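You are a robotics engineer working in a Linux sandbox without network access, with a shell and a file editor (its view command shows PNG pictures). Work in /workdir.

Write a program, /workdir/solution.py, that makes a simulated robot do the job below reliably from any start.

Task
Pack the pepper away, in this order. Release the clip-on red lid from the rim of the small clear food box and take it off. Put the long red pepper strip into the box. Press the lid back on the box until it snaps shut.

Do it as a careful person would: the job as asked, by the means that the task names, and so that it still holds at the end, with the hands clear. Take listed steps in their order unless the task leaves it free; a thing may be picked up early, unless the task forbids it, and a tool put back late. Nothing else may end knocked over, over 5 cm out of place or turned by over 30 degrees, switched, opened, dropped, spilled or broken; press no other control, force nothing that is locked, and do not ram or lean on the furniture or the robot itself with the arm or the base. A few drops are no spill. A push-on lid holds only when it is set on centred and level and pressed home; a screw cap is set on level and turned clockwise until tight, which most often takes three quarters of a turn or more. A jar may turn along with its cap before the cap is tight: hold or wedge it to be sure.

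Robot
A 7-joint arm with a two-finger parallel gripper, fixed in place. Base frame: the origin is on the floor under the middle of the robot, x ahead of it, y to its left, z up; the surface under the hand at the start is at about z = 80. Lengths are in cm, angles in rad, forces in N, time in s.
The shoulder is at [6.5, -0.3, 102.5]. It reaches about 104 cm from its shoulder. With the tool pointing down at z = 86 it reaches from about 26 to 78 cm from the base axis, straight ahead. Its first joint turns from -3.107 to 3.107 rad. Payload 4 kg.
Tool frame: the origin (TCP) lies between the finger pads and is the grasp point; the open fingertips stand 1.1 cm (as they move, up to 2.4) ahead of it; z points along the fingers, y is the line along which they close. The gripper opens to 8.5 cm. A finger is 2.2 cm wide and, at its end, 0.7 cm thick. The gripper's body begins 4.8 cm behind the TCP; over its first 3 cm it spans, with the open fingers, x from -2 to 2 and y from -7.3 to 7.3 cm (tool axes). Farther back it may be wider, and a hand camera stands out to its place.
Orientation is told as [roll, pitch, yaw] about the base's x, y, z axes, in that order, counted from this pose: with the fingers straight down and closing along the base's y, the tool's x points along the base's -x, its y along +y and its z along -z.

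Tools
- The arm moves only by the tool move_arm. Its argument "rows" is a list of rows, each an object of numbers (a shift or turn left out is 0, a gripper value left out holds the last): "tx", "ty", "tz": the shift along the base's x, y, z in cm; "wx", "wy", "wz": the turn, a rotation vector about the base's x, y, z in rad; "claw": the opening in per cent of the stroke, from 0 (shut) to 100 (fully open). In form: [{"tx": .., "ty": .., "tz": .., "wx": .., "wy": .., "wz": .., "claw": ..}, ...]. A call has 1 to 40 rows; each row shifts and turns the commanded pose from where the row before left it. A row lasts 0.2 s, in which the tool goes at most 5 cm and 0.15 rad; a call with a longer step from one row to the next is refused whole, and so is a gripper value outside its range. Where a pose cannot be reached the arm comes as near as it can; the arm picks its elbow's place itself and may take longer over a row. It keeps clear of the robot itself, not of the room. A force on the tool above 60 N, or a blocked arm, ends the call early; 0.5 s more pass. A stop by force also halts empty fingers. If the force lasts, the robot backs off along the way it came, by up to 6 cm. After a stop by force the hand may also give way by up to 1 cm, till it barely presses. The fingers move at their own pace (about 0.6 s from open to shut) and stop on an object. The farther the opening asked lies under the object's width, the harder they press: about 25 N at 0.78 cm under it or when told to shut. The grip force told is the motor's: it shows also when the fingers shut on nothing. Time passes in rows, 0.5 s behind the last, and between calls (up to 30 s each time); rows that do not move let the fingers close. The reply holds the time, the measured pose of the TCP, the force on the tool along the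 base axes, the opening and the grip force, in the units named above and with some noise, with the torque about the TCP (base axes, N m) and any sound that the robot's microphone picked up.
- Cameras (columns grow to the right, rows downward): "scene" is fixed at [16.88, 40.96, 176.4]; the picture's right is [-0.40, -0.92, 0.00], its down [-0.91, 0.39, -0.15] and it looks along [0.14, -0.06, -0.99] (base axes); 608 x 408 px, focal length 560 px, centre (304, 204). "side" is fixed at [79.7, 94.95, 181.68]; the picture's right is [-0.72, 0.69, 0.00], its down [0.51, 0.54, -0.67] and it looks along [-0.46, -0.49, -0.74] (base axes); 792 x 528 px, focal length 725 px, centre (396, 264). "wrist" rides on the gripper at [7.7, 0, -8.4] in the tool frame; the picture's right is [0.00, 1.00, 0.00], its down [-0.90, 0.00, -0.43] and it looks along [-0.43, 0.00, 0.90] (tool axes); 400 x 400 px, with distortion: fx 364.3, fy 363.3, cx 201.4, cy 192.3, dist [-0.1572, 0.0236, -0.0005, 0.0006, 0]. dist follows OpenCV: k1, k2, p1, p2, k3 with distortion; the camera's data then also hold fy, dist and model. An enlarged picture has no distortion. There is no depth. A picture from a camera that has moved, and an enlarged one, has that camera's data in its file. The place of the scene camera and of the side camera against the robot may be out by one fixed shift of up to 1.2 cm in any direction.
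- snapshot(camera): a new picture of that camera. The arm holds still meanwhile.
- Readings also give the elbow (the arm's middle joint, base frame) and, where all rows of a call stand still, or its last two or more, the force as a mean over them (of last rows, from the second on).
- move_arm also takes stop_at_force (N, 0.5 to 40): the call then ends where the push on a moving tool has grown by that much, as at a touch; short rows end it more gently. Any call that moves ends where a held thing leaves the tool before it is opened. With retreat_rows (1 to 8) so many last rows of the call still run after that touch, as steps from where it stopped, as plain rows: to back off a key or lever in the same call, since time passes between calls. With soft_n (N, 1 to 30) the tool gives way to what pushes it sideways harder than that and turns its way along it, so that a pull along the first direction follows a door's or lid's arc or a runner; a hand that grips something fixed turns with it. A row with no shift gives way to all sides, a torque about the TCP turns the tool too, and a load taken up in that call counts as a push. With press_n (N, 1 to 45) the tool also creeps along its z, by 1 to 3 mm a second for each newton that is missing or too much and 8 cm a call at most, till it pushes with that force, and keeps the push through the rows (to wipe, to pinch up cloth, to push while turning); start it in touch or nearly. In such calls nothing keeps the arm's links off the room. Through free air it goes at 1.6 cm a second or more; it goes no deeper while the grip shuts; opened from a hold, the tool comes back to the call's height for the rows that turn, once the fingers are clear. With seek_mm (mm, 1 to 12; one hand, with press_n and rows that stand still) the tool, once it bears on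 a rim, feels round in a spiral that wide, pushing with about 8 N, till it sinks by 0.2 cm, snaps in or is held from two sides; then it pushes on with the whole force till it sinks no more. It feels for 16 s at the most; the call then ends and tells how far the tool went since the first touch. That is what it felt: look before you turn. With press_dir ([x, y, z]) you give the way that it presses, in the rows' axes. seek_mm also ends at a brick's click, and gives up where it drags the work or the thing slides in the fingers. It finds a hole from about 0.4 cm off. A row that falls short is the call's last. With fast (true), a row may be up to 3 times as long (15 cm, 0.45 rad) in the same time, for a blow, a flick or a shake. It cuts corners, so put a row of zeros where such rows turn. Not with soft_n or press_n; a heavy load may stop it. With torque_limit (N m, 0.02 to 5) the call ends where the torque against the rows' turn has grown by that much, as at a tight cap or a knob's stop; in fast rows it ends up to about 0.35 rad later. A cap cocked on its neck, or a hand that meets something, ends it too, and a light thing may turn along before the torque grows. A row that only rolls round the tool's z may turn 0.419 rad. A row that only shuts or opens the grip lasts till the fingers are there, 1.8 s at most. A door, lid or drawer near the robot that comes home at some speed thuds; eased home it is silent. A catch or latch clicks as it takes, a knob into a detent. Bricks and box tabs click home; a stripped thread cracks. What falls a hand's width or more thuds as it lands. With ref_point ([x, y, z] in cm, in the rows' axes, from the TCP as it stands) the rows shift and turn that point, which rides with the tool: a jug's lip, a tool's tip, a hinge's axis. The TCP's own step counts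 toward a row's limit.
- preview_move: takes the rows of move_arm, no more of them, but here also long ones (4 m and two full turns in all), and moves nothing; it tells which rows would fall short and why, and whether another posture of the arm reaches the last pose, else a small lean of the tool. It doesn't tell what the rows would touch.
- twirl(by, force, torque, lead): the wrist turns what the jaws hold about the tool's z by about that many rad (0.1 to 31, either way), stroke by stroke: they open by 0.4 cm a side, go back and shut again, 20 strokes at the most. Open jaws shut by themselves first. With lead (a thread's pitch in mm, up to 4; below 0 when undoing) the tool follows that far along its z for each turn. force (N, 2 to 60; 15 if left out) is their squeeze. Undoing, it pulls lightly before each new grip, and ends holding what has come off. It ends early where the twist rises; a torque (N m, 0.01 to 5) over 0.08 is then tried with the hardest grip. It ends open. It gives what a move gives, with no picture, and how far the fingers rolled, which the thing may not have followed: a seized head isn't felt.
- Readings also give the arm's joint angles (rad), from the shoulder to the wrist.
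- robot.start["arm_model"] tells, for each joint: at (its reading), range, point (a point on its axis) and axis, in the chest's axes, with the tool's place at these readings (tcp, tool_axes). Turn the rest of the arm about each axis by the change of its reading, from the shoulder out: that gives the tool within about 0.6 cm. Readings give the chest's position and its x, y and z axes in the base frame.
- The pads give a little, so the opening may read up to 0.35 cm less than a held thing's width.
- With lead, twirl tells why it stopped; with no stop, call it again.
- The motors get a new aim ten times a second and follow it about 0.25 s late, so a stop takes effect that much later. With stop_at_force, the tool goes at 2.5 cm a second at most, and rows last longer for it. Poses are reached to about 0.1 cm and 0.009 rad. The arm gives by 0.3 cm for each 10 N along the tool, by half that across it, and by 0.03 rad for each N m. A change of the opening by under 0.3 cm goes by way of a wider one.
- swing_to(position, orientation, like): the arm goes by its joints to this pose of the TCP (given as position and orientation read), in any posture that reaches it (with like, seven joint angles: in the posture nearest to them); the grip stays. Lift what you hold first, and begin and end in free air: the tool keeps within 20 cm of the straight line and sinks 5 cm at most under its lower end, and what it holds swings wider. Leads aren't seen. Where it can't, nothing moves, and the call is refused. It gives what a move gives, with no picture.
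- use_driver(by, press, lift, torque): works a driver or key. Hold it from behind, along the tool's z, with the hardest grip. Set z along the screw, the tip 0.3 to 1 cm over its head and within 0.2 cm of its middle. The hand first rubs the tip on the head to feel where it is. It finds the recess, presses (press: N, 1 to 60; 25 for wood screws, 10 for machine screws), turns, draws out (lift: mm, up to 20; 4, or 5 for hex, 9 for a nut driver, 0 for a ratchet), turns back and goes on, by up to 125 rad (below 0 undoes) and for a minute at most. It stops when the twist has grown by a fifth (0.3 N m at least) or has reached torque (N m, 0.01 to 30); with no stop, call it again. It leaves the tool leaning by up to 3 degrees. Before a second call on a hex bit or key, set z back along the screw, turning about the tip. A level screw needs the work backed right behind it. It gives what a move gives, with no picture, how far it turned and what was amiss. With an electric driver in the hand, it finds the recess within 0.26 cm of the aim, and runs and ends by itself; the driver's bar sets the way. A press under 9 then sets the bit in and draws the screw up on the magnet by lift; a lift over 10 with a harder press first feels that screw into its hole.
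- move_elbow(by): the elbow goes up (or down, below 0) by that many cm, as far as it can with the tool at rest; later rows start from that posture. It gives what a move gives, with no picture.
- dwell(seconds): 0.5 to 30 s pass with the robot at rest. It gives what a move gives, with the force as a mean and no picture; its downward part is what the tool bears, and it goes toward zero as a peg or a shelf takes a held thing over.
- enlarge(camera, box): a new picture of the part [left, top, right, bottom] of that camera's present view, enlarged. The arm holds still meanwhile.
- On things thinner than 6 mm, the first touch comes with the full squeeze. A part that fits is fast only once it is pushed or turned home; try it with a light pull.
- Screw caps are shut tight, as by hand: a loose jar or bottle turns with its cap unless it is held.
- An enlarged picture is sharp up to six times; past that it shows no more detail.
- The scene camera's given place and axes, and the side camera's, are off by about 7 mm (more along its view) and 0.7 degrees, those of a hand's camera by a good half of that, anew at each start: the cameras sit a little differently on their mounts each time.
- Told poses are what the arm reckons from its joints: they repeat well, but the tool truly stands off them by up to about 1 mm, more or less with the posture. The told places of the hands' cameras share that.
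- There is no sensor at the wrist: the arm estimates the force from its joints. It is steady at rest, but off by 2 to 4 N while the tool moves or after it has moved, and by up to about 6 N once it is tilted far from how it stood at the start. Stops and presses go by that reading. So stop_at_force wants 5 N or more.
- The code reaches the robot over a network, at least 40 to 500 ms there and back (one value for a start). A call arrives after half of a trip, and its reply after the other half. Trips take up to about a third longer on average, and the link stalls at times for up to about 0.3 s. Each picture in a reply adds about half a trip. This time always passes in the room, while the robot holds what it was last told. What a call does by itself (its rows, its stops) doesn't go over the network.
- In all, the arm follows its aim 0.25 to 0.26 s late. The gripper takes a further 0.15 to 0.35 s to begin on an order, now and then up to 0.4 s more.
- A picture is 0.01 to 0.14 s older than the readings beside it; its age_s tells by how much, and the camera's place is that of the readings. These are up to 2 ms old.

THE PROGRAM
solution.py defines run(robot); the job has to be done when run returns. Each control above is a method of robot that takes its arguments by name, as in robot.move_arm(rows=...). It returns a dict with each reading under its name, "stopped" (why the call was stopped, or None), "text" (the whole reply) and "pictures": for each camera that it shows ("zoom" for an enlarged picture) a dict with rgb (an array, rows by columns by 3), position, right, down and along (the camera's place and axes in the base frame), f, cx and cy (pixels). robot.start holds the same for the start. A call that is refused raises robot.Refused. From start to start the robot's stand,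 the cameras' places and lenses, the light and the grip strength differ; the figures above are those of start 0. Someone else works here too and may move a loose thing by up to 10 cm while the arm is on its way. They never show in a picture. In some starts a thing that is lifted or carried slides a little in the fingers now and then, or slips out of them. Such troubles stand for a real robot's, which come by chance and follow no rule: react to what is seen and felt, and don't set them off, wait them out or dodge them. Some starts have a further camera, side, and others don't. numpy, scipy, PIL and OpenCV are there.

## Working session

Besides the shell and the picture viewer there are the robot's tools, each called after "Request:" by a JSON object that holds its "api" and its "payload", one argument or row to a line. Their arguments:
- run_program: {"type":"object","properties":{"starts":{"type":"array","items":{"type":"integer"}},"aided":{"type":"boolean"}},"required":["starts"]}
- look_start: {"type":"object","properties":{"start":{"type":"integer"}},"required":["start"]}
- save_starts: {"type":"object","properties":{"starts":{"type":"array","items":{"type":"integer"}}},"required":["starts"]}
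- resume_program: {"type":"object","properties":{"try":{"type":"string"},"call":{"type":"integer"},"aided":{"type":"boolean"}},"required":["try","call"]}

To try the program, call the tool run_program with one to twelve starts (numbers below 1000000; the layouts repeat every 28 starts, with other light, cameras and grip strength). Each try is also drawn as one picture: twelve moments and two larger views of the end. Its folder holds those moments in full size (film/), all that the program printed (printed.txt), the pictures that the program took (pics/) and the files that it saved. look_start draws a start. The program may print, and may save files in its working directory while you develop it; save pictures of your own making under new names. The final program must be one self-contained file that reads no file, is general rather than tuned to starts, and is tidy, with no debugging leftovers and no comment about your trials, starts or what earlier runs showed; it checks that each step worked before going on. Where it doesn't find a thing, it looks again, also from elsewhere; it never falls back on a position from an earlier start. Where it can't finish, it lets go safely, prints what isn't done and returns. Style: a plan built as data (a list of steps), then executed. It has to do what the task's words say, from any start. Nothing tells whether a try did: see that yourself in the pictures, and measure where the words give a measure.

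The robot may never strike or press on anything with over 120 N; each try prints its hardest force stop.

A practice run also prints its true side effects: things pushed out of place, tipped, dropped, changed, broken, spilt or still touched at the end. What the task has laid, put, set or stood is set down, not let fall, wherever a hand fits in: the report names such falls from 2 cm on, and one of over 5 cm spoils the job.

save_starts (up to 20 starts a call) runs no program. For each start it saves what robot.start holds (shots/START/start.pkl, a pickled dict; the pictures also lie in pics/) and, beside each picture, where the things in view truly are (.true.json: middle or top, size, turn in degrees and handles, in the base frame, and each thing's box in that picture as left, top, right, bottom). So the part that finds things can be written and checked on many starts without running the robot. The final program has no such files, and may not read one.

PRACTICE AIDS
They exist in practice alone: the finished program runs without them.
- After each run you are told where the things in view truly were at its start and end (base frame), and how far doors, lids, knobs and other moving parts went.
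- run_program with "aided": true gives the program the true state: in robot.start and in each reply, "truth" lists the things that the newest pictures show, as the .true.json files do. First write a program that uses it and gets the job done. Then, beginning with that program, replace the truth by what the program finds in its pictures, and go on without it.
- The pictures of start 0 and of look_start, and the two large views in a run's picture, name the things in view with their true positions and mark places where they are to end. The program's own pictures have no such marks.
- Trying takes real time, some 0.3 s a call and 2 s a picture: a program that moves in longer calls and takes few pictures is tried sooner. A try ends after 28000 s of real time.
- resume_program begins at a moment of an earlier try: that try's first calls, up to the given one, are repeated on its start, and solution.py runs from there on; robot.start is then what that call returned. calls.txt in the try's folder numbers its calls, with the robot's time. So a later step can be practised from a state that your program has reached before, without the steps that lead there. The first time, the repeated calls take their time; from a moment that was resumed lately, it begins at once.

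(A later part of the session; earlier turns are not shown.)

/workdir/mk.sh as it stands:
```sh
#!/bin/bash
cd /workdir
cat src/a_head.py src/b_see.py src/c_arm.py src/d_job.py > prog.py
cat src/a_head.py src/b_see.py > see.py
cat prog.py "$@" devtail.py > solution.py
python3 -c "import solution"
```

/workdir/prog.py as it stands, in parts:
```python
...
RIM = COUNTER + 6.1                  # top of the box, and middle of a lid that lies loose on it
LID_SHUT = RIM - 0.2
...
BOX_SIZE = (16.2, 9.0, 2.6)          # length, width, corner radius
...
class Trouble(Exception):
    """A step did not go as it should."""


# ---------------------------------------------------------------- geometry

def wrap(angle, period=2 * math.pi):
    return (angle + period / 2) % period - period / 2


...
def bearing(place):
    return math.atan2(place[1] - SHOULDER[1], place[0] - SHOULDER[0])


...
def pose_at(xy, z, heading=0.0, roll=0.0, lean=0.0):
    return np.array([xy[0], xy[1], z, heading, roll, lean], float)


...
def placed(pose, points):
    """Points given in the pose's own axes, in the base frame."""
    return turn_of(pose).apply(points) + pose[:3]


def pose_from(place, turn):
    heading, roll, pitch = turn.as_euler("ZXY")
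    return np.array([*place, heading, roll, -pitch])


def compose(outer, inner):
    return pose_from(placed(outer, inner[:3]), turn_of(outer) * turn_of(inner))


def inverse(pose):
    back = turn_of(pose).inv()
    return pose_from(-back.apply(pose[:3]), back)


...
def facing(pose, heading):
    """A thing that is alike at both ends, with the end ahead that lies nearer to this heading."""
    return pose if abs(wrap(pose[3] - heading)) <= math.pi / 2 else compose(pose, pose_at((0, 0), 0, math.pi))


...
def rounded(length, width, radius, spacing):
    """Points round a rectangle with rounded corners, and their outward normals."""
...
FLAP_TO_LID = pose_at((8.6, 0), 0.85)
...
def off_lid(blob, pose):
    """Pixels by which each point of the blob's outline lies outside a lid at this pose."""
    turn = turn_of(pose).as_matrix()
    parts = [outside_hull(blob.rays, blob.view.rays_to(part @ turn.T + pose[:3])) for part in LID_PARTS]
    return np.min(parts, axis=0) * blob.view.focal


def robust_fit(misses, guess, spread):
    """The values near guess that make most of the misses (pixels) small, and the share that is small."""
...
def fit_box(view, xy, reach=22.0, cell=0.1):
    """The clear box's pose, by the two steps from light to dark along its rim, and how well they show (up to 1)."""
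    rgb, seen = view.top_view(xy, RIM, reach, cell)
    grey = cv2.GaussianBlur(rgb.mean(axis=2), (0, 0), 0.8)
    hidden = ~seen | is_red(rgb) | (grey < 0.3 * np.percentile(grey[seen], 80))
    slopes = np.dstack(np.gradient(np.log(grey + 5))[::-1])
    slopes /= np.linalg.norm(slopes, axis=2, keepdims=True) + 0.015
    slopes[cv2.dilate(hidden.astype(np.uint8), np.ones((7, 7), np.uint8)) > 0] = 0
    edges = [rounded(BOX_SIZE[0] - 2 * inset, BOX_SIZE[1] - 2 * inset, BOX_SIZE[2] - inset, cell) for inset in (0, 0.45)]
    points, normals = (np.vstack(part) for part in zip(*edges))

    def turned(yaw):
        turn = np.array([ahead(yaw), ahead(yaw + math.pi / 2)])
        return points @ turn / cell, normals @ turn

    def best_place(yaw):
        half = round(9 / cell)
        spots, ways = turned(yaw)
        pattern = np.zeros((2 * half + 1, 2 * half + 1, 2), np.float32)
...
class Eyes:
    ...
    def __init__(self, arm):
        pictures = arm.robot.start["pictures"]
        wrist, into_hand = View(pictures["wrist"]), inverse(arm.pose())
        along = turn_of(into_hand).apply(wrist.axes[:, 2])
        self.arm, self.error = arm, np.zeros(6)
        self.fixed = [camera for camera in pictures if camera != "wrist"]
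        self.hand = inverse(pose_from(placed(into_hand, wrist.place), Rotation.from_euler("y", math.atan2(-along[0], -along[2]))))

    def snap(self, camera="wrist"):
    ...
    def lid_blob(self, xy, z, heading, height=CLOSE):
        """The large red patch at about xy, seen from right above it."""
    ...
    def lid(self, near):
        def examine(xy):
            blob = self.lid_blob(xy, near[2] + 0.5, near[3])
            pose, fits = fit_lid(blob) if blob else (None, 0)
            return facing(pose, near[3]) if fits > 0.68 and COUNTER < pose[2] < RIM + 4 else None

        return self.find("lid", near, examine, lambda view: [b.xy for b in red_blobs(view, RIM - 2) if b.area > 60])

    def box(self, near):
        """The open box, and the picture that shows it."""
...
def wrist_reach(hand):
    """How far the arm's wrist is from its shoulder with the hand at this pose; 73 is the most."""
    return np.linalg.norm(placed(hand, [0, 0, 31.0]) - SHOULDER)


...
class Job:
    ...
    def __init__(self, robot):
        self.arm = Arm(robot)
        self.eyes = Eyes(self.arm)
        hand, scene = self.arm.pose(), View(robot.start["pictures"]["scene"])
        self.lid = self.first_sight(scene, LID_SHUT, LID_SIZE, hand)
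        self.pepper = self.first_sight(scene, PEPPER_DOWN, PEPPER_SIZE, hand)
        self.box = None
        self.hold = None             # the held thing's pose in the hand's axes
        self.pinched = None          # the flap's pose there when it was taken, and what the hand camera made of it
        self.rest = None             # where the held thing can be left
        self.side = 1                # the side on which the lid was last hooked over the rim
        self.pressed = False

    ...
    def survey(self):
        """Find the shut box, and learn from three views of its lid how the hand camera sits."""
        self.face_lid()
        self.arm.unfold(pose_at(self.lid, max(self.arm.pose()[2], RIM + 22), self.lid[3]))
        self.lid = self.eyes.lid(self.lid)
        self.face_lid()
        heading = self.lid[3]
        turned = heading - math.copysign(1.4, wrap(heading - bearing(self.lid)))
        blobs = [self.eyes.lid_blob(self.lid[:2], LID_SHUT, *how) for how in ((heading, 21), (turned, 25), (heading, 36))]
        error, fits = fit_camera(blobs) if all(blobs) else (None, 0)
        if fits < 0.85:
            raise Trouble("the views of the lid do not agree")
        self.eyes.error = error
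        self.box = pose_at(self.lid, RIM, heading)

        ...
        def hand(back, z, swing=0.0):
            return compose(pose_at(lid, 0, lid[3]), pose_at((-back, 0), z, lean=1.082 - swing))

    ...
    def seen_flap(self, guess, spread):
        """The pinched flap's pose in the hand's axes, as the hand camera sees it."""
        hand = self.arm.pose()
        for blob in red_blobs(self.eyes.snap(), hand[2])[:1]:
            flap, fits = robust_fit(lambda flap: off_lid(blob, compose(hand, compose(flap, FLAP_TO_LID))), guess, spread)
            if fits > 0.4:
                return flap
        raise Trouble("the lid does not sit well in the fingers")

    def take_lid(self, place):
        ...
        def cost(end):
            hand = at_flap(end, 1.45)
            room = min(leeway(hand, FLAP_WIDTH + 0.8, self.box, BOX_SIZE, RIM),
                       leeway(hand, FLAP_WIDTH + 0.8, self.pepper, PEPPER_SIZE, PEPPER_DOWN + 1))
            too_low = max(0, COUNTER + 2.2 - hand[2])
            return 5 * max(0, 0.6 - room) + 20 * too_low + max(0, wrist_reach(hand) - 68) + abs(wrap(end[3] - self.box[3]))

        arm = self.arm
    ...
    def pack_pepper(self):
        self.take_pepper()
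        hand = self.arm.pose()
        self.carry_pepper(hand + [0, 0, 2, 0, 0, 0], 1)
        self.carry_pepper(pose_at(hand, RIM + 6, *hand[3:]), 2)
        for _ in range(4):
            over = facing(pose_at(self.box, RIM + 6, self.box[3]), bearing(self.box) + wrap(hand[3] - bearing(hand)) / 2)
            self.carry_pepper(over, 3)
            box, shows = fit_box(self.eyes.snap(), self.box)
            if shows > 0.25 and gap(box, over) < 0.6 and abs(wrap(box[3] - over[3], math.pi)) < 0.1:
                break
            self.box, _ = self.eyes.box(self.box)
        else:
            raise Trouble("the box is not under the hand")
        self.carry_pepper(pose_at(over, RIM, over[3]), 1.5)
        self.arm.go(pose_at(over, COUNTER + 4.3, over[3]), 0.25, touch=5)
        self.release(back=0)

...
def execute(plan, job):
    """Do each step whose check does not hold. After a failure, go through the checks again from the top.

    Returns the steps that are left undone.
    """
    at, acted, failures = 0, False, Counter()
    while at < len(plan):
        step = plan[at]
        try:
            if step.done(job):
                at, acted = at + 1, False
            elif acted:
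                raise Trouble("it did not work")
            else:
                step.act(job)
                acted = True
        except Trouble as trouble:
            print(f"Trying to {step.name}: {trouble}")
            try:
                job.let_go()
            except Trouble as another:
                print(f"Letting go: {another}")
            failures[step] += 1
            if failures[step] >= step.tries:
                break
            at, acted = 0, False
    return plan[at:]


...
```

```bash
cd /workdir; python3 - <<'E'
def sub(f,a,b):
    s=open(f).read(); assert s.count(a)==1,(f,a,s.count(a)); open(f,'w').write(s.replace(a,b))
sub('src/b_see.py','''    edges = [rounded(BOX_SIZE[0] - 2 * inset, BOX_SIZE[1] - 2 * inset, BOX_SIZE[2] - inset, cell) for inset in (0, 0.45)]
''','''    edges = [rounded(BOX_SIZE[0] - 2 * inset, BOX_SIZE[1] - 2 * inset, BOX_SIZE[2] - inset, cell)
             for inset in (0, 0.45)]
''')
sub('src/c_arm.py','''        self.arm, self.error = arm, np.zeros(6)
        self.fixed = [camera for camera in pictures if camera != "wrist"]
        self.hand = inverse(pose_from(placed(into_hand, wrist.place), Rotation.from_euler("y", math.atan2(-along[0], -along[2]))))
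''','''        slant = Rotation.from_euler("y", math.atan2(-along[0], -along[2]))
        self.arm, self.error = arm, np.zeros(6)
        self.fixed = [camera for camera in pictures if camera != "wrist"]
        self.hand = inverse(pose_from(placed(into_hand, wrist.place), slant))    # the hand's pose from its camera
''')
sub('src/d_job.py','''        blobs = [self.eyes.lid_blob(self.lid[:2], LID_SHUT, *how) for how in ((heading, 21), (turned, 25), (heading, 36))]
''','''        blobs = [self.eyes.lid_blob(self.lid[:2], LID_SHUT, way, height)
                 for way, height in ((heading, 21), (turned, 25), (heading, 36))]
''')
sub('src/d_job.py','''            flap, fits = robust_fit(lambda flap: off_lid(blob, compose(hand, compose(flap, FLAP_TO_LID))), guess, spread)
''','''            flap, fits = robust_fit(lambda pose: off_lid(blob, compose(hand, compose(pose, FLAP_TO_LID))),
                                    guess, spread)
''')
sub('src/d_job.py','''            return 5 * max(0, 0.6 - room) + 20 * too_low + max(0, wrist_reach(hand) - 68) + abs(wrap(end[3] - self.box[3]))
''','''            stretch = max(0, wrist_reach(hand) - 68)
            return 5 * max(0, 0.6 - room) + 20 * too_low + stretch + abs(wrap(end[3] - self.box[3]))
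''')
sub('src/d_job.py','''            over = facing(pose_at(self.box, RIM + 6, self.box[3]), bearing(self.box) + wrap(hand[3] - bearing(hand)) / 2)
''','''            heading = bearing(self.box) + wrap(hand[3] - bearing(hand)) / 2
            over = facing(pose_at(self.box, RIM + 6, self.box[3]), heading)
''')
sub('src/d_job.py','self.side = 1                # the side','self.side = -1               # the side')
sub('src/d_job.py','''        except Trouble as trouble:
            print(f"Trying to''','''        except (Trouble, *BAD_FITS) as trouble:
            print(f"Trying to''')
sub('src/a_head.py','''    """A step did not go as it should."""

''','''    """A step did not go as it should."""


BAD_FITS = (ValueError, IndexError, cv2.error)      # what a fit raises when a picture gives it nothing to work on

''')
E
./mk.sh; cp prog.py solution.py; awk 'length>120' solution.py; python3 -c "import solution; print('ok')"; sed -n 28,42p solution.py; grep -n "open(\|truth\|print" solution.py
```

```text
ok
FINGERS = 2.4                        # from the TCP to the tips of shut fingers
TRAVEL = RIM + 7.5                   # the TCP passes over everything at this height


class Trouble(Exception):
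    """A step did not go as it should."""


BAD_FITS = (ValueError, IndexError, cv2.error)      # what a fit raises when a picture gives it nothing to work on


# ---------------------------------------------------------------- geometry

def wrap(angle, period=2 * math.pi):
    return (angle + period / 2) % period - period / 2
747:        footprint = np.vstack([ring(LID_SIZE, inset, 0) for inset in (0, 1.5, 2.9)] +
752:            points = placed(place, footprint)
936:            print(f"Trying to {step.name}: {trouble}")
940:                print(f"Letting go: {another}")
950:        print(f"Not done: {step.name}")
```

Request:
{"api": "run_program", "payload": {
  "starts": [200,201,202,203,204,205,206,207,208,209,210,211],
  "aided": false
}}

```text
start 200: the program ran to its end; ended at 211 s after 111 calls; force stops 0; side effects: none; picture: runs/043_start200/film.png
truly, at the start (base frame, cm): food box middle [19.1, 50.2, 83.0], turned -45.0 degrees; pepper strip middle [50.9, 45.3, 81.2], turned -45.0 degrees; lid middle [19.1, 50.2, 85.9], turned -45.0 degrees; minced chicken middle [34.1, 62.7, 82.0]; mince cup middle [36.9, 63.1, 83.8], turned -27.0 degrees; chicken morsel middle [34.3, 67.1, 82.1]; utensil drawer middle [31.6, 41.0, 70.2], slid to 0.0 (shut 0.0, open 33.0)
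truly, at the end (base frame, cm): food box middle [18.2, 50.1, 83.0], turned -46.0 degrees; pepper strip middle [18.2, 50.0, 81.2], turned -46.0 degrees; lid middle [18.2, 50.1, 85.9], turned -46.0 degrees; minced chicken middle [34.1, 62.7, 82.0]; mince cup middle [36.9, 63.1, 83.8], turned -27.0 degrees; chicken morsel middle [34.3, 67.1, 82.1]; utensil drawer middle [31.6, 41.0, 70.2], slid to 0.0 (shut 0.0, open 33.0); stove knob middle [27.1, 79.4, 84.0], turned to 0.0 degrees (shut 0.0, open 170.0); starch cup middle [46.1, 72.4, 83.8], turned -54.0 degrees; gas can lever middle [22.9, 84.8, 85.4], slid to 0.0 (shut 0.0, open 2.4); chopping board middle [58.6, 44.7, 80.2], turned -45.0 degrees; carrot piece middle [59.4, 36.8, 81.8], turned -45.0 degrees
truly, parts that move: utensil drawer slides from 0 (shut) to 330 (open) mm: 0 at the start, 0 to 0 on the way, 0 at the end; stove knob turns from 0 (shut) to 170 (open) degrees: 0 at the start, 0 to 0 on the way, 0 at the end; gas can lever slides from 0 (shut) to 24 (open) mm: 0 at the start, 0 to 0 on the way, 0 at the end; gas can cover turns from 0 (shut) to 108 (open) degrees: -0 at the start, -0 to -0 on the way, -0 at the end; kitchen timer dial turns from 0 (shut) to 355 (open) degrees: 0 at the start, 0 to 0 on the way, 0 at the end; linen drawer slides from 0 (shut) to 330 (open) mm: 0 at the start, 0 to 0 on the way, 0 at the end

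start 201: the program ran to its end; ended at 260 s after 145 calls; force stops 0; side effects: none; picture: runs/043_start201/film.png
truly, at the start (base frame, cm): food box middle [22.6, 53.7, 83.0], turned -45.0 degrees; pepper strip middle [54.5, 48.9, 81.2], turned -45.0 degrees; lid middle [22.6, 53.7, 85.9], turned -45.0 degrees
truly, at the end (base frame, cm): food box middle [22.9, 54.7, 83.0], turned -44.0 degrees; pepper strip middle [23.0, 54.4, 81.2], turned -44.0 degrees; lid middle [22.9, 54.7, 85.9], turned -44.0 degrees; minced chicken middle [37.6, 66.2, 82.0]; mince cup middle [40.5, 66.6, 83.8], turned -27.0 degrees; chicken morsel middle [37.8, 70.7, 82.1]; utensil drawer middle [35.1, 44.5, 70.2], slid to 0.0 (shut 0.0, open 33.0); stove knob middle [30.6, 83.0, 84.0], turned to 0.0 degrees (shut 0.0, open 170.0); starch cup middle [49.6, 75.9, 83.8], turned -54.0 degrees; chopping board middle [62.1, 48.2, 80.2], turned -45.0 degrees; carrot piece middle [62.9, 40.4, 81.8], turned -45.0 degrees; gas can cover middle [40.6, 91.6, 86.7], turned to -0.0 degrees (shut 0.0, open 108.0)
truly, parts that move: stove knob turns from 0 (shut) to 170 (open) degrees: 0 at the start, 0 to 0 on the way, 0 at the end; utensil drawer slides from 0 (shut) to 330 (open) mm: 0 at the start, 0 to 0 on the way, 0 at the end; cutlery drawer slides from 0 (shut) to 330 (open) mm: 0 at the start, 0 to 0 on the way, 0 at the end; gas can cover turns from 0 (shut) to 108 (open) degrees: -0 at the start, -0 to -0 on the way, -0 at the end; kitchen timer dial turns from 0 (shut) to 355 (open) degrees: 0 at the start, 0 to 0 on the way, 0 at the end
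Trying to set the lid on the box: the lid catches on its way onto the rim

start 202: the program ran to its end; ended at 228 s after 108 calls; force stops 0; side effects: none; picture: runs/043_start202/film.png
truly, at the start (base frame, cm): food box middle [15.6, 53.7, 83.0], turned -45.0 degrees; pepper strip middle [47.4, 48.8, 81.2], turned -45.0 degrees; carrot piece middle [55.8, 40.3, 81.8], turned -45.0 degrees; kitchen timer dial middle [67.2, 21.2, 84.8], turned to 0.0 degrees (shut 0.0, open 355.0); lid middle [15.6, 53.7, 85.9], turned -45.0 degrees; chopping board middle [55.1, 48.2, 80.2], turned -45.0 degrees; kitchen timer middle [67.2, 21.2, 81.7], turned -35.0 degrees
truly, at the end (base frame, cm): food box middle [14.8, 53.5, 83.0], turned -45.0 degrees; pepper strip middle [14.9, 53.4, 81.2], turned -47.0 degrees; lid middle [14.8, 53.6, 86.1], turned -45.0 degrees; minced chicken middle [30.6, 66.2, 82.0]; mince cup middle [33.4, 66.6, 83.8], turned -27.0 degrees; chicken morsel middle [30.8, 70.6, 82.1]; utensil drawer middle [28.1, 44.5, 70.2], slid to 0.0 (shut 0.0, open 33.0); stove knob middle [23.6, 83.0, 84.0], turned to 0.0 degrees (shut 0.0, open 170.0); starch cup middle [42.6, 75.9, 83.8], turned -54.0 degrees; gas can lever middle [19.4, 88.3, 85.4], slid to 0.0 (shut 0.0, open 2.4); chopping board middle [55.1, 48.2, 80.2], turned -45.0 degrees; carrot piece middle [55.8, 40.3, 81.8], turned -45.0 degrees
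truly, parts that move: kitchen timer dial turns from 0 (shut) to 355 (open) degrees: 0 at the start, 0 to 0 on the way, 0 at the end; stove knob turns from 0 (shut) to 170 (open) degrees: 0 at the start, 0 to 0 on the way, 0 at the end; utensil drawer slides from 0 (shut) to 330 (open) mm: 0 at the start, 0 to 0 on the way, 0 at the end; gas can lever slides from 0 (shut) to 24 (open) mm: 0 at the start, 0 to 0 on the way, 0 at the end; gas can cover turns from 0 (shut) to 108 (open) degrees: -0 at the start, -0 to -0 on the way, -0 at the end; linen drawer slides from 0 (shut) to 330 (open) mm: 0 at the start, 0 to 0 on the way, 0 at the end

start 203: the program ran to its end; ended at 209 s after 110 calls; force stops 0; side effects: none; picture: runs/043_start203/film.png
truly, at the start (base frame, cm): food box middle [44.0, 27.0, 83.0], turned -90.0 degrees; pepper strip middle [63.1, 1.0, 81.2], turned -90.0 degrees; lid middle [44.0, 27.0, 85.9], turned -90.0 degrees; mince cup middle [65.7, 23.4, 83.8], turned -72.0 degrees; minced chicken middle [63.4, 25.2, 82.0]; chicken morsel middle [66.7, 28.2, 82.1]; stove knob middle [70.3, 42.0, 84.0], turned to 0.0 degrees (shut 0.0, open 170.0); starch cup middle [78.8, 23.6, 83.8], turned -99.0 degrees; utensil drawer middle [46.3, 11.6, 70.2], slid to 0.0 (shut 0.0, open 33.0); gas can lever middle [71.2, 48.7, 85.4], slid to 0.0 (shut 0.0, open 2.4)
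truly, at the end (base frame, cm): food box middle [43.6, 27.5, 83.0], turned -90.0 degrees; pepper strip middle [43.4, 27.4, 81.2], turned -89.0 degrees; lid middle [43.6, 27.5, 85.9], turned -90.0 degrees; minced chicken middle [63.4, 25.2, 82.0]; mince cup middle [65.7, 23.4, 83.8], turned -72.0 degrees; chicken morsel middle [66.7, 28.2, 82.1]; utensil drawer middle [46.3, 11.6, 70.2], slid to 0.0 (shut 0.0, open 33.0); stove knob middle [70.3, 42.0, 84.0], turned to 0.0 degrees (shut 0.0, open 170.0); starch cup middle [78.8, 23.6, 83.8], turned -99.0 degrees; gas can lever middle [71.2, 48.7, 85.4], slid to 0.0 (shut 0.0, open 2.4); chopping board middle [68.0, -4.9, 80.2], turned -90.0 degrees; carrot piece middle [63.0, -11.0, 81.8], turned -90.0 degrees
truly, parts that move: stove knob turns from 0 (shut) to 170 (open) degrees: 0 at the start, 0 to 0 on the way, 0 at the end; utensil drawer slides from 0 (shut) to 330 (open) mm: 0 at the start, 0 to 0 on the way, 0 at the end; gas can lever slides from 0 (shut) to 24 (open) mm: 0 at the start, 0 to 0 on the way, 0 at the end; cutlery drawer slides from 0 (shut) to 330 (open) mm: 0 at the start, 0 to 0 on the way, 0 at the end; gas can cover turns from 0 (shut) to 108 (open) degrees: -0 at the start, -0 to -0 on the way, -0 at the end; kitchen timer dial turns from 0 (shut) to 355 (open) degrees: 0 at the start, 0 to 0 on the way, 0 at the end; linen drawer slides from 0 (shut) to 330 (open) mm: 0 at the start, 0 to 0 on the way, 0 at the end

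start 204: the program ran to its end; ended at 192 s after 107 calls; force stops 0; side effects: none; picture: runs/043_start204/film.png
truly, at the start (base frame, cm): food box middle [19.1, 50.2, 83.0], turned -45.0 degrees; pepper strip middle [50.9, 45.3, 81.2], turned -45.0 degrees; lid middle [19.1, 50.2, 85.9], turned -45.0 degrees
truly, at the end (base frame, cm): food box middle [18.2, 50.1, 83.0], turned -46.0 degrees; pepper strip middle [18.3, 50.0, 81.2], turned -48.0 degrees; lid middle [18.2, 50.1, 85.9], turned -46.0 degrees; minced chicken middle [34.1, 62.7, 82.0]; mince cup middle [36.9, 63.1, 83.8], turned -27.0 degrees; chicken morsel middle [34.3, 67.1, 82.1]; stove knob middle [27.1, 79.4, 84.0], turned to 0.0 degrees (shut 0.0, open 170.0); starch cup middle [46.1, 72.4, 83.8], turned -54.0 degrees; gas can lever middle [22.9, 84.8, 85.4], slid to 0.0 (shut 0.0, open 2.4); chopping board middle [58.6, 44.7, 80.2], turned -45.0 degrees; carrot piece middle [59.4, 36.8, 81.8], turned -45.0 degrees
truly, parts that move: stove knob turns from 0 (shut) to 170 (open) degrees: 0 at the start, 0 to 0 on the way, 0 at the end; gas can lever slides from 0 (shut) to 24 (open) mm: 0 at the start, 0 to 0 on the way, 0 at the end; utensil drawer slides from 0 (shut) to 330 (open) mm: 0 at the start, 0 to 0 on the way, 0 at the end; gas can cover turns from 0 (shut) to 108 (open) degrees: -0 at the start, -0 to -0 on the way, -0 at the end; cutlery drawer slides from 0 (shut) to 330 (open) mm: 0 at the start, 0 to 0 on the way, 0 at the end

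start 205: the program ran to its end; ended at 211 s after 108 calls; force stops 0; side effects: none; picture: runs/043_start205/film.png
truly, at the start (base frame, cm): food box middle [22.6, 53.7, 83.0], turned -45.0 degrees; pepper strip middle [54.5, 48.9, 81.2], turned -45.0 degrees; lid middle [22.6, 53.7, 85.9], turned -45.0 degrees
truly, at the end (base frame, cm): food box middle [21.8, 53.6, 83.0], turned -46.0 degrees; pepper strip middle [21.9, 53.5, 81.2], turned -48.0 degrees; lid middle [21.7, 53.6, 86.1], turned -46.0 degrees; minced chicken middle [37.6, 66.2, 82.0]; mince cup middle [40.5, 66.6, 83.8], turned -27.0 degrees; chicken morsel middle [37.8, 70.7, 82.1]; utensil drawer middle [35.1, 44.5, 70.2], slid to 0.0 (shut 0.0, open 33.0); stove knob middle [30.6, 83.0, 84.0], turned to 0.0 degrees (shut 0.0, open 170.0); starch cup middle [49.6, 75.9, 83.8], turned -54.0 degrees; gas can lever middle [26.4, 88.3, 85.4], slid to 0.0 (shut 0.0, open 2.4); chopping board middle [62.1, 48.2, 80.2], turned -45.0 degrees; carrot piece middle [62.9, 40.4, 81.8], turned -45.0 degrees
truly, parts that move: stove knob turns from 0 (shut) to 170 (open) degrees: 0 at the start, 0 to 0 on the way, 0 at the end; utensil drawer slides from 0 (shut) to 330 (open) mm: 0 at the start, 0 to 0 on the way, 0 at the end; gas can lever slides from 0 (shut) to 24 (open) mm: 0 at the start, 0 to 0 on the way, 0 at the end; gas can cover turns from 0 (shut) to 108 (open) degrees: -0 at the start, -0 to -0 on the way, -0 at the end; kitchen timer dial turns from 0 (shut) to 355 (open) degrees: 0 at the start, 0 to 0 on the way, 0 at the end

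start 206: the program ran to its end; ended at 192 s after 109 calls; force stops 0; side effects: none; picture: runs/043_start206/film.png
truly, at the start (base frame, cm): food box middle [15.5, 53.7, 83.0], turned -45.0 degrees; pepper strip middle [47.4, 48.8, 81.2], turned -45.0 degrees; kitchen timer dial middle [67.2, 21.2, 84.8], turned to 0.0 degrees (shut 0.0, open 355.0); kitchen timer middle [67.2, 21.2, 81.7], turned -35.0 degrees; carrot piece middle [55.8, 40.4, 81.8], turned -45.0 degrees
truly, at the end (base frame, cm): food box middle [14.7, 53.5, 83.0], turned -45.0 degrees; pepper strip middle [14.9, 53.3, 81.2], turned -44.0 degrees; lid middle [14.7, 53.4, 86.1], turned -45.0 degrees; minced chicken middle [30.5, 66.2, 82.0]; mince cup middle [33.4, 66.6, 83.8], turned -27.0 degrees; chicken morsel middle [30.8, 70.7, 82.1]; stove knob middle [23.5, 83.0, 84.0], turned to 0.0 degrees (shut 0.0, open 170.0); starch cup middle [42.5, 75.9, 83.8], turned -54.0 degrees; gas can lever middle [19.4, 88.3, 85.4], slid to 0.0 (shut 0.0, open 2.4); chopping board middle [55.1, 48.2, 80.2], turned -45.0 degrees; carrot piece middle [55.8, 40.4, 81.8], turned -45.0 degrees
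truly, parts that move: kitchen timer dial turns from 0 (shut) to 355 (open) degrees: 0 at the start, 0 to 0 on the way, 0 at the end; stove knob turns from 0 (shut) to 170 (open) degrees: 0 at the start, 0 to 0 on the way, 0 at the end; gas can lever slides from 0 (shut) to 24 (open) mm: 0 at the start, 0 to 0 on the way, 0 at the end; gas can cover turns from 0 (shut) to 108 (open) degrees: -0 at the start, -0 to -0 on the way, -0 at the end

start 207: the program ran to its end; ended at 199 s after 108 calls; force stops 0; side effects: none; picture: runs/043_start207/film.png
truly, at the start (base frame, cm): food box middle [44.0, 27.0, 83.0], turned -90.0 degrees; pepper strip middle [63.1, 1.0, 81.2], turned -90.0 degrees; lid middle [44.0, 27.0, 85.9], turned -90.0 degrees; mince cup middle [65.7, 23.4, 83.8], turned -72.0 degrees; minced chicken middle [63.4, 25.2, 82.0]; chicken morsel middle [66.7, 28.2, 82.1]
truly, at the end (base frame, cm): food box middle [43.5, 27.6, 83.0], turned -89.0 degrees; pepper strip middle [43.6, 27.4, 81.2], turned -90.0 degrees; lid middle [43.5, 27.6, 85.9], turned -89.0 degrees; minced chicken middle [63.4, 25.2, 82.0]; mince cup middle [65.7, 23.4, 83.8], turned -72.0 degrees; chicken morsel middle [66.7, 28.2, 82.1]; utensil drawer middle [46.3, 11.6, 70.2], slid to 0.0 (shut 0.0, open 33.0); starch cup middle [78.8, 23.6, 83.8], turned -99.0 degrees; chopping board middle [68.0, -4.9, 80.2], turned -90.0 degrees; carrot piece middle [63.0, -11.0, 81.8], turned -90.0 degrees
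truly, parts that move: stove knob turns from 0 (shut) to 170 (open) degrees: 0 at the start, 0 to 0 on the way, 0 at the end; utensil drawer slides from 0 (shut) to 330 (open) mm: 0 at the start, 0 to 0 on the way, 0 at the end; gas can lever slides from 0 (shut) to 24 (open) mm: 0 at the start, 0 to 0 on the way, 0 at the end; gas can cover turns from 0 (shut) to 108 (open) degrees: -0 at the start, -0 to -0 on the way, -0 at the end; kitchen timer dial turns from 0 (shut) to 355 (open) degrees: 0 at the start, 0 to 0 on the way, 0 at the end; linen drawer slides from 0 (shut) to 330 (open) mm: 0 at the start, 0 to 0 on the way, 0 at the end

start 208: the program ran to its end; ended at 190 s after 109 calls; force stops 0; side effects: none; picture: runs/043_start208/film.png
truly, at the start (base frame, cm): food box middle [19.1, 50.2, 83.0], turned -45.0 degrees; pepper strip middle [51.0, 45.3, 81.2], turned -45.0 degrees; lid middle [19.1, 50.2, 85.9], turned -45.0 degrees
truly, at the end (base frame, cm): food box middle [18.5, 49.9, 83.0], turned -45.0 degrees; pepper strip middle [18.7, 49.7, 81.2], turned -44.0 degrees; lid middle [18.5, 49.9, 85.9], turned -45.0 degrees; minced chicken middle [34.1, 62.7, 82.0]; mince cup middle [37.0, 63.1, 83.8], turned -27.0 degrees; chicken morsel middle [34.3, 67.1, 82.1]; utensil drawer middle [31.6, 41.0, 70.2], slid to 0.0 (shut 0.0, open 33.0); stove knob middle [27.1, 79.4, 84.0], turned to 0.0 degrees (shut 0.0, open 170.0); starch cup middle [46.1, 72.4, 83.8], turned -54.0 degrees; gas can lever middle [22.9, 84.8, 85.4], slid to 0.0 (shut 0.0, open 2.4); chopping board middle [58.6, 44.6, 80.2], turned -45.0 degrees; carrot piece middle [59.4, 36.8, 81.8], turned -45.0 degrees
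truly, parts that move: stove knob turns from 0 (shut) to 170 (open) degrees: 0 at the start, 0 to 0 on the way, 0 at the end; utensil drawer slides from 0 (shut) to 330 (open) mm: 0 at the start, 0 to 0 on the way, 0 at the end; gas can lever slides from 0 (shut) to 24 (open) mm: 0 at the start, 0 to 0 on the way, 0 at the end; gas can cover turns from 0 (shut) to 108 (open) degrees: -0 at the start, -0 to -0 on the way, -0 at the end; kitchen timer dial turns from 0 (shut) to 355 (open) degrees: 0 at the start, 0 to 0 on the way, 0 at the end; linen drawer slides from 0 (shut) to 330 (open) mm: 0 at the start, 0 to 0 on the way, 0 at the end

start 209: the program ran to its end; ended at 246 s after 128 calls; force stops 0; side effects: none; picture: runs/043_start209/film.png
truly, at the start (base frame, cm): food box middle [22.6, 53.7, 83.0], turned -45.0 degrees; pepper strip middle [54.5, 48.9, 81.2], turned -45.0 degrees; lid middle [22.6, 53.7, 85.9], turned -45.0 degrees
truly, at the end (base frame, cm): food box middle [21.9, 53.5, 83.0], turned -45.0 degrees; pepper strip middle [21.9, 53.4, 81.2], turned -45.0 degrees; lid middle [21.9, 53.5, 85.9], turned -45.0 degrees; minced chicken middle [37.6, 66.2, 82.0]; mince cup middle [40.5, 66.6, 83.8], turned -27.0 degrees; chicken morsel middle [37.8, 70.7, 82.1]; stove knob middle [30.6, 83.0, 84.0], turned to 0.0 degrees (shut 0.0, open 170.0); starch cup middle [49.6, 75.9, 83.8], turned -54.0 degrees; gas can lever middle [26.4, 88.3, 85.4], slid to 0.0 (shut 0.0, open 2.4); chopping board middle [62.1, 48.2, 80.2], turned -45.0 degrees; carrot piece middle [62.9, 40.4, 81.8], turned -45.0 degrees
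truly, parts that move: stove knob turns from 0 (shut) to 170 (open) degrees: 0 at the start, 0 to 0 on the way, 0 at the end; utensil drawer slides from 0 (shut) to 330 (open) mm: 0 at the start, 0 to 0 on the way, 0 at the end; gas can lever slides from 0 (shut) to 24 (open) mm: 0 at the start, 0 to 0 on the way, 0 at the end; gas can cover turns from 0 (shut) to 108 (open) degrees: -0 at the start, -0 to -0 on the way, -0 at the end; kitchen timer dial turns from 0 (shut) to 355 (open) degrees: 0 at the start, 0 to 0 on the way, 0 at the end
Trying to set the lid on the box: stopped in row 6: the held thing left the tool; the commanded pose is now the measured one

start 210: the program ran to its end; ended at 209 s after 111 calls; force stops 0; side effects: none; picture: runs/043_start210/film.png
truly, at the start (base frame, cm): food box middle [15.6, 53.7, 83.0], turned -45.0 degrees; pepper strip middle [47.4, 48.8, 81.2], turned -45.0 degrees; lid middle [15.6, 53.7, 85.9], turned -45.0 degrees; utensil drawer middle [28.1, 44.5, 70.2], slid to 0.0 (shut 0.0, open 33.0)
truly, at the end (base frame, cm): food box middle [14.9, 53.5, 83.0], turned -46.0 degrees; pepper strip middle [15.1, 53.4, 81.2], turned -45.0 degrees; lid middle [14.9, 53.5, 85.9], turned -46.0 degrees; minced chicken middle [30.6, 66.2, 82.0]; mince cup middle [33.4, 66.6, 83.8], turned -27.0 degrees; chicken morsel middle [30.8, 70.6, 82.1]; utensil drawer middle [28.1, 44.5, 70.2], slid to 0.0 (shut 0.0, open 33.0); stove knob middle [23.6, 83.0, 84.0], turned to 0.0 degrees (shut 0.0, open 170.0); starch cup middle [42.6, 75.9, 83.8], turned -54.0 degrees; gas can lever middle [19.4, 88.3, 85.4], slid to 0.0 (shut 0.0, open 2.4); chopping board middle [55.1, 48.2, 80.2], turned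 -45.0 degrees; carrot piece middle [55.8, 40.3, 81.8], turned -45.0 degrees
truly, parts that move: utensil drawer slides from 0 (shut) to 330 (open) mm: 0 at the start, 0 to 0 on the way, 0 at the end; stove knob turns from 0 (shut) to 170 (open) degrees: 0 at the start, 0 to 0 on the way, 0 at the end; gas can lever slides from 0 (shut) to 24 (open) mm: 0 at the start, 0 to 0 on the way, 0 at the end; gas can cover turns from 0 (shut) to 108 (open) degrees: -0 at the start, -0 to -0 on the way, -0 at the end; kitchen timer dial turns from 0 (shut) to 355 (open) degrees: 0 at the start, 0 to 0 on the way, 0 at the end; linen drawer slides from 0 (shut) to 330 (open) mm: 0 at the start, 0 to 0 on the way, 0 at the end

start 211: the program ran to its end; ended at 193 s after 109 calls; force stops 0; side effects: none; picture: runs/043_start211/film.png
truly, at the start (base frame, cm): food box middle [44.0, 27.0, 83.0], turned -90.0 degrees; pepper strip middle [63.1, 1.0, 81.2], turned -90.0 degrees; lid middle [44.0, 27.0, 85.9], turned -90.0 degrees; minced chicken middle [63.4, 25.2, 82.0]; mince cup middle [65.7, 23.4, 83.8], turned -72.0 degrees; chicken morsel middle [66.7, 28.2, 82.1]
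truly, at the end (base frame, cm): food box middle [43.5, 27.4, 83.0], turned -89.0 degrees; pepper strip middle [43.5, 27.4, 81.2], turned -88.0 degrees; lid middle [43.5, 27.5, 86.1], turned -89.0 degrees; minced chicken middle [63.4, 25.2, 82.0]; mince cup middle [65.7, 23.4, 83.8], turned -72.0 degrees; chicken morsel middle [66.7, 28.2, 82.1]; stove knob middle [70.3, 42.0, 84.0], turned to 0.0 degrees (shut 0.0, open 170.0); starch cup middle [78.8, 23.6, 83.8], turned -99.0 degrees; gas can lever middle [71.2, 48.7, 85.4], slid to 0.0 (shut 0.0, open 2.4); chopping board middle [68.0, -4.9, 80.2], turned -90.0 degrees; carrot piece middle [63.0, -11.0, 81.8], turned -90.0 degrees
truly, parts that move: stove knob turns from 0 (shut) to 170 (open) degrees: 0 at the start, 0 to 0 on the way, 0 at the end; gas can lever slides from 0 (shut) to 24 (open) mm: 0 at the start, 0 to 0 on the way, 0 at the end; gas can cover turns from 0 (shut) to 108 (open) degrees: -0 at the start, -0 to -0 on the way, -0 at the end; kitchen timer dial turns from 0 (shut) to 355 (open) degrees: 0 at the start, 0 to 0 on the way, 0 at the end
```

```bash
cd /workdir; ls runs/043_start202; for s in 202 205 200; do echo == $s; tail -n 22 runs/043_start$s/calls.txt | cut -c1-260; done; cat x_lift.py; cat x_press.py
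```

```text
calls.txt
film
film.png
pics
printed.txt
solution.py
== 202
87 182.2 s move_arm
88 182.6 s snapshot
89 186.3 s move_arm
90 186.7 s snapshot
91 188.8 s move_arm
92 189.2 s snapshot
93 196.8 s move_arm
94 199.4 s move_arm
95 201.5 s move_arm
96 203.4 s move_arm
97 205.7 s move_arm
98 207.9 s move_arm
99 208.3 s snapshot
100 210.8 s move_arm
101 211.2 s snapshot
102 213.5 s move_arm
103 218.3 s move_arm
104 220.8 s move_arm
105 222.7 s move_arm
106 224.9 s move_arm
107 227.2 s move_arm
108 227.6 s snapshot
== 205
87 169.0 s move_arm
88 169.2 s snapshot
89 172.8 s move_arm
90 173.0 s snapshot
91 175.0 s move_arm
92 175.2 s snapshot
93 182.6 s move_arm
94 185.4 s move_arm
95 187.1 s move_arm
96 188.9 s move_arm
97 191.0 s move_arm
98 193.2 s move_arm
99 193.5 s snapshot
100 195.8 s move_arm
101 196.1 s snapshot
102 198.2 s move_arm
103 202.8 s move_arm
104 205.2 s move_arm
105 206.7 s move_arm
106 208.9 s move_arm
107 211.0 s move_arm
108 211.3 s snapshot
== 200
90 169.3 s move_arm
91 169.6 s snapshot
92 173.1 s move_arm
93 173.3 s snapshot
94 175.2 s move_arm
95 175.5 s snapshot
96 182.8 s move_arm
97 185.3 s move_arm
98 187.1 s move_arm
99 188.8 s move_arm
100 190.9 s move_arm
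101 193.0 s move_arm
102 193.2 s snapshot
103 195.5 s move_arm
104 195.7 s snapshot
105 197.8 s move_arm
106 202.5 s move_arm
107 204.8 s move_arm
108 206.5 s move_arm
109 208.6 s move_arm
110 210.8 s move_arm
111 211.0 s snapshot


def run(robot):
    job = Job.__new__(Job)
    job.arm = arm = Arm(robot); job.eyes = Eyes(arm)
    T = {t['name']: t for t in robot.start['truth']}
    lid = facing(pose_at(T['lid']['centre'], T['lid']['centre'][2], math.radians(T['lid']['yaw'])), arm.pose()[3])
    arm.travel(at_flap(lid, 1.45, 5.5), width=5.8)
    arm.creep(at_flap(lid, 1.45)); arm.creep(at_flap(lid)); arm.claw(0)
    arm.go(arm.pose() + [0, 0, 3, 0, 0, 0], 0.5)
    job.eyes.snap(); job.eyes.snap('scene')
    arm.go(arm.pose() - [0, 0, 3, 0, 0, 0], 0.5, touch=5)
    job.release()
    job.eyes.snap()


def run(robot):
    job = Job.__new__(Job)
    job.arm = arm = Arm(robot); job.eyes = Eyes(arm)
    top = arm.pose(); top[2] = 89.0
    arm.creep(top + [0, 0, 0.6, 0, 0, 0])
    arm.go(top - [0, 0, 1, 0, 0, 0], 0.07, touch=5)
    arm.call("dwell", seconds=0.5)
    arm.call("move_arm", rows=[{"tz": 0.0}] * 8, press_n=25)
    arm.rise()
    job.eyes.snap()
```

View /workdir/runs/043_start202/film.png

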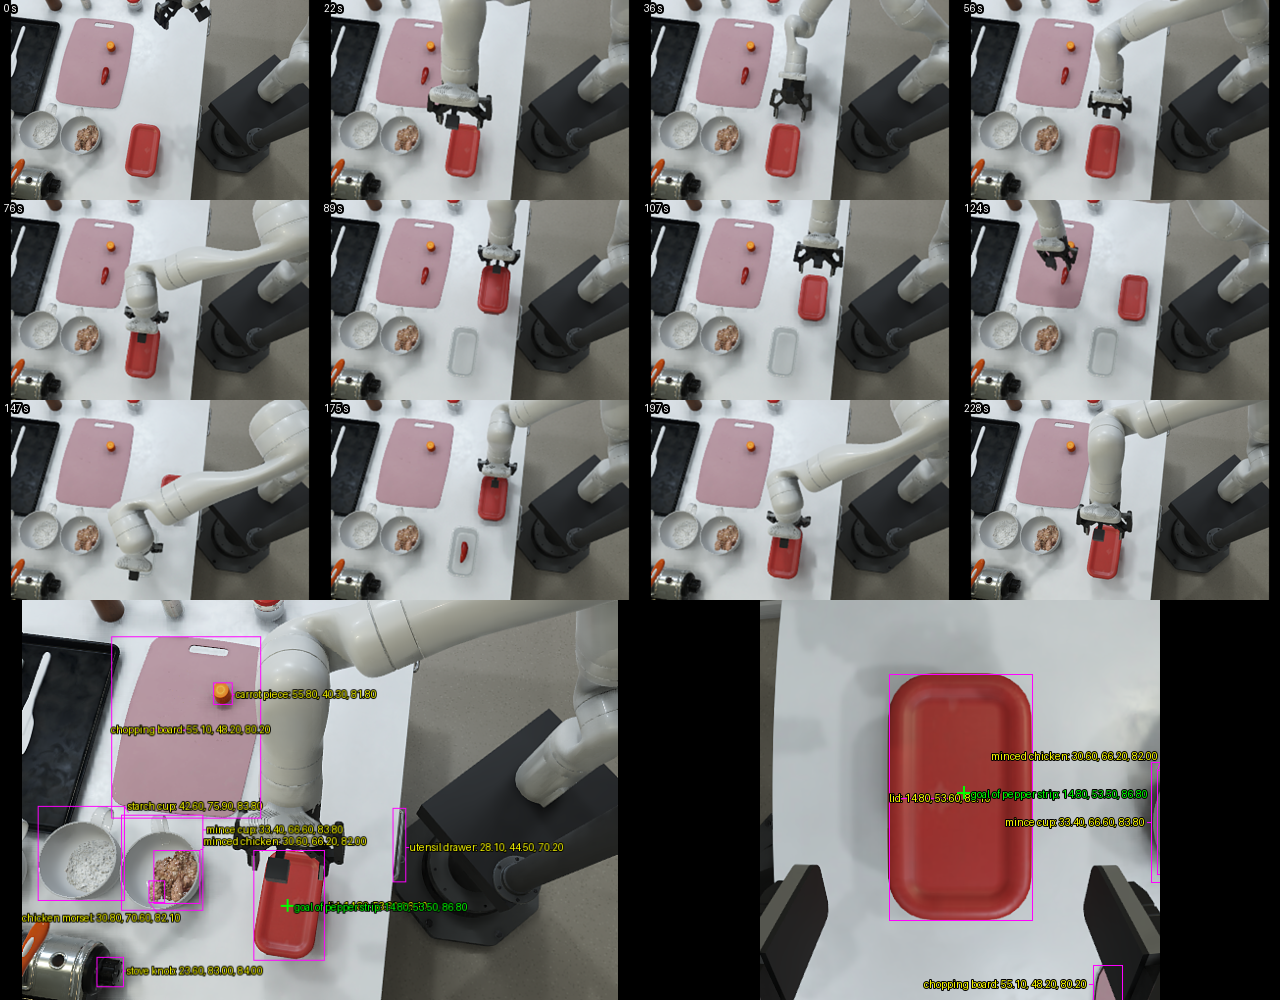

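```bash
cd /workdir; ./mk.sh x_lift.py; for s in 202 205 206 211; do tail -n 1 runs/043_start$s/calls.txt; done
```

```text
108 227.6 s snapshot
108 211.3 s snapshot
109 191.7 s snapshot
109 192.5 s snapshot
```

Request:
{"api": "resume_program", "payload": {
  "try": "043_start202",
  "call": 108,
  "aided": true
}}

```text
start 202: the program ran to its end; ended at 253 s after 13 calls; force stops 0; side effects: none; picture: runs/044_start202/film.png
truly, at the start (base frame, cm): food box middle [15.6, 53.7, 83.0], turned -45.0 degrees; pepper strip middle [47.4, 48.8, 81.2], turned -45.0 degrees; carrot piece middle [55.8, 40.3, 81.8], turned -45.0 degrees; kitchen timer dial middle [67.2, 21.2, 84.8], turned to 0.0 degrees (shut 0.0, open 355.0); lid middle [15.6, 53.7, 85.9], turned -45.0 degrees; chopping board middle [55.1, 48.2, 80.2], turned -45.0 degrees; kitchen timer middle [67.2, 21.2, 81.7], turned -35.0 degrees
truly, at the end (base frame, cm): food box middle [14.9, 53.6, 83.0], turned -45.0 degrees; pepper strip middle [15.0, 53.5, 81.2], turned -46.0 degrees; lid middle [14.9, 53.6, 86.1], turned -45.0 degrees; utensil drawer middle [28.1, 44.5, 70.2], slid to 0.0 (shut 0.0, open 33.0); minced chicken middle [30.6, 66.2, 82.0]; mince cup middle [33.4, 66.6, 83.8], turned -27.0 degrees; chicken morsel middle [30.8, 70.6, 82.1]; chopping board middle [55.1, 48.2, 80.2], turned -45.0 degrees; carrot piece middle [55.8, 40.3, 81.8], turned -45.0 degrees; starch cup middle [42.6, 75.9, 83.8], turned -54.0 degrees; stove knob middle [23.6, 83.0, 84.0], turned to 0.0 degrees (shut 0.0, open 170.0); gas can lever middle [19.4, 88.3, 85.4], slid to 0.0 (shut 0.0, open 2.4)
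truly, parts that move: kitchen timer dial turns from 0 (shut) to 355 (open) degrees: 0 at the start, 0 to 0 on the way, 0 at the end; stove knob turns from 0 (shut) to 170 (open) degrees: 0 at the start, 0 to 0 on the way, 0 at the end; utensil drawer slides from 0 (shut) to 330 (open) mm: 0 at the start, 0 to 0 on the way, 0 at the end; gas can lever slides from 0 (shut) to 24 (open) mm: 0 at the start, 0 to 0 on the way, 0 at the end; gas can cover turns from 0 (shut) to 108 (open) degrees: -0 at the start, -0 to -0 on the way, -0 at the end; linen drawer slides from 0 (shut) to 330 (open) mm: 0 at the start, 0 to 0 on the way, 0 at the end
```

```bash
cd /workdir; ls runs | tail -4; grep -n "snapshot\|heard\|STOP" runs/044_start202/log.txt | cut -c1-260; diff <(head -n $(wc -l < prog.py) solution.py) prog.py && echo "prefix same"; cmp prog.py runs/043_start200/solution.py && echo "prog.py is the tested program"
```

```text
043_start209
043_start210
043_start211
044_start202
9:  #9 t=246 n6 p[21.33, 47.12, 86.64] o[0.0, 0.0, -0.79] F[-1, 0, 1] w5.01/37.2 j[1.3, 0.6, 0.0, 1.6, -0.0, 0.9, 1.1] stopped in row 6: the force on the tool changed by as much as was asked; the commanded pos STOP=stopped in row 6: the force on the tool 
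prefix same
prog.py is the tested program
```

```bash
cd /workdir; cut -c1-240 runs/044_start202/log.txt; ls runs/044_start202 runs/044_start202/pics; cat runs/044_start202/calls.txt | tail -15
```

```text
  #1 t=230 n7 p[22.32, 46.17, 93.49] o[0.0, 0.0, -0.78] F[0, 0, 1] w5.8/0.1 j[1.3, 0.5, 0.0, 1.5, -0.0, 1.1, 1.1]  
  #2 t=232 n3 p[22.3, 46.08, 92.18] o[0.0, 0.0, -0.78] F[-1, 0, 2] w5.8/0.0 j[1.3, 0.5, 0.0, 1.6, -0.0, 1.1, 1.1]  
  #3 t=235 n13 p[22.27, 46.05, 86.65] o[0.0, 0.0, -0.78] F[1, 2, 4] w5.8/0.0 j[1.3, 0.6, 0.0, 1.6, -0.0, 0.9, 1.2]  
  #4 t=237 n4 p[21.22, 47.13, 86.65] o[0.0, -0.0, -0.79] F[1, 1, 3] w5.8/0.2 j[1.3, 0.6, 0.0, 1.6, -0.0, 0.9, 1.1]  
  #5 t=239 n3 p[21.25, 47.11, 86.66] o[0.0, -0.0, -0.79] F[0, 1, 2] w5.01/37.0 j[1.3, 0.6, 0.0, 1.6, -0.0, 0.9, 1.1]  
  #6 t=242 n11 p[21.32, 47.1, 89.6] o[-0.0, 0.0, -0.79] F[2, 0, -2] w5.01/36.5 j[1.3, 0.6, 0.0, 1.6, -0.0, 1.0, 1.1]  
  #7 wrist food box [14.9, 53.5, 86.0] y-45.0 t0 | pepper strip [15.0, 53.4, 84.2] y-46.0 t14 | lid [14.9, 53.6, 89.0] y-45.0 t0
  #8 scene food box [14.9, 53.5, 86.0] y-45.0 t0 | pepper strip [15.0, 53.4, 84.1] y-46.0 t14 | lid [14.9, 53.6, 89.0] y-45.0 t0
  #9 t=246 n6 p[21.33, 47.12, 86.64] o[0.0, 0.0, -0.79] F[-1, 0, 1] w5.01/37.2 j[1.3, 0.6, 0.0, 1.6, -0.0, 0.9, 1.1] stopped in row 6: the force on the tool changed by as much as was asked; the commanded pos STOP=stopped in row 6: the force
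  #10 t=248 n3 p[21.34, 47.12, 86.64] o[0.0, 0.0, -0.79] F[0, 0, 1] w6.08/0.1 j[1.3, 0.6, 0.0, 1.6, -0.0, 0.9, 1.1]  
  #11 t=250 n5 p[22.28, 46.19, 86.63] o[0.0, 0.0, -0.79] F[-1, 1, 0] w6.08/0.1 j[1.2, 0.6, 0.0, 1.6, -0.0, 0.9, 1.1]  
  #12 t=252 n7 p[22.28, 46.15, 93.59] o[0.0, 0.0, -0.79] F[0, 0, 2] w6.08/0.1 j[1.2, 0.5, 0.0, 1.5, -0.0, 1.1, 1.1]  
  #13 wrist food box [14.9, 53.6, 83.0] y-45.0 t0 | pepper strip [15.0, 53.5, 81.2] y-46.0 t14 | lid [14.9, 53.6, 86.1] y-45.0 t0
runs/044_start202:
calls.txt
film
film.png
log.txt
pics
printed.txt
solution.py

runs/044_start202/pics:
137_wrist.json
137_wrist.png
145_wrist.json
145_wrist.png
146_scene.json
146_scene.png
151_wrist.json
151_wrist.png
107 227.2 s move_arm
108 227.6 s snapshot
109 230.1 s move_arm
110 231.5 s move_arm
111 235.0 s move_arm
112 236.7 s move_arm
113 239.1 s move_arm
114 242.2 s move_arm
115 242.6 s snapshot
116 243.1 s snapshot
117 245.8 s move_arm
118 247.6 s move_arm
119 249.5 s move_arm
120 251.8 s move_arm
121 252.2 s snapshot
```

Request:
{"api": "resume_program", "payload": {
  "try": "043_start205",
  "call": 108,
  "aided": true
}}

```text
start 205: the program ran to its end; ended at 234 s after 13 calls; force stops 0; side effects: none; picture: runs/045_start205/film.png
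truly, at the start (base frame, cm): food box middle [22.6, 53.7, 83.0], turned -45.0 degrees; pepper strip middle [54.5, 48.9, 81.2], turned -45.0 degrees; lid middle [22.6, 53.7, 85.9], turned -45.0 degrees
truly, at the end (base frame, cm): food box middle [21.8, 53.5, 83.0], turned -45.0 degrees; pepper strip middle [21.9, 53.5, 81.2], turned -48.0 degrees; lid middle [21.7, 53.5, 86.1], turned -46.0 degrees; utensil drawer middle [35.1, 44.5, 70.2], slid to 0.0 (shut 0.0, open 33.0); minced chicken middle [37.6, 66.2, 82.0]; mince cup middle [40.5, 66.6, 83.8], turned -27.0 degrees; chicken morsel middle [37.8, 70.7, 82.1]; chopping board middle [62.1, 48.2, 80.2], turned -45.0 degrees; carrot piece middle [62.9, 40.4, 81.8], turned -45.0 degrees; starch cup middle [49.6, 75.9, 83.8], turned -54.0 degrees; stove knob middle [30.6, 83.0, 84.0], turned to 0.0 degrees (shut 0.0, open 170.0); gas can lever middle [26.4, 88.3, 85.4], slid to 0.0 (shut 0.0, open 2.4)
truly, parts that move: stove knob turns from 0 (shut) to 170 (open) degrees: 0 at the start, 0 to 0 on the way, 0 at the end; utensil drawer slides from 0 (shut) to 330 (open) mm: 0 at the start, 0 to 0 on the way, 0 at the end; gas can lever slides from 0 (shut) to 24 (open) mm: 0 at the start, 0 to 0 on the way, 0 at the end; gas can cover turns from 0 (shut) to 108 (open) degrees: -0 at the start, -0 to -0 on the way, -0 at the end; kitchen timer dial turns from 0 (shut) to 355 (open) degrees: 0 at the start, 0 to 0 on the way, 0 at the end; linen drawer slides from 0 (shut) to 330 (open) mm: 0 at the start, 0 to 0 on the way, 0 at the end
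```

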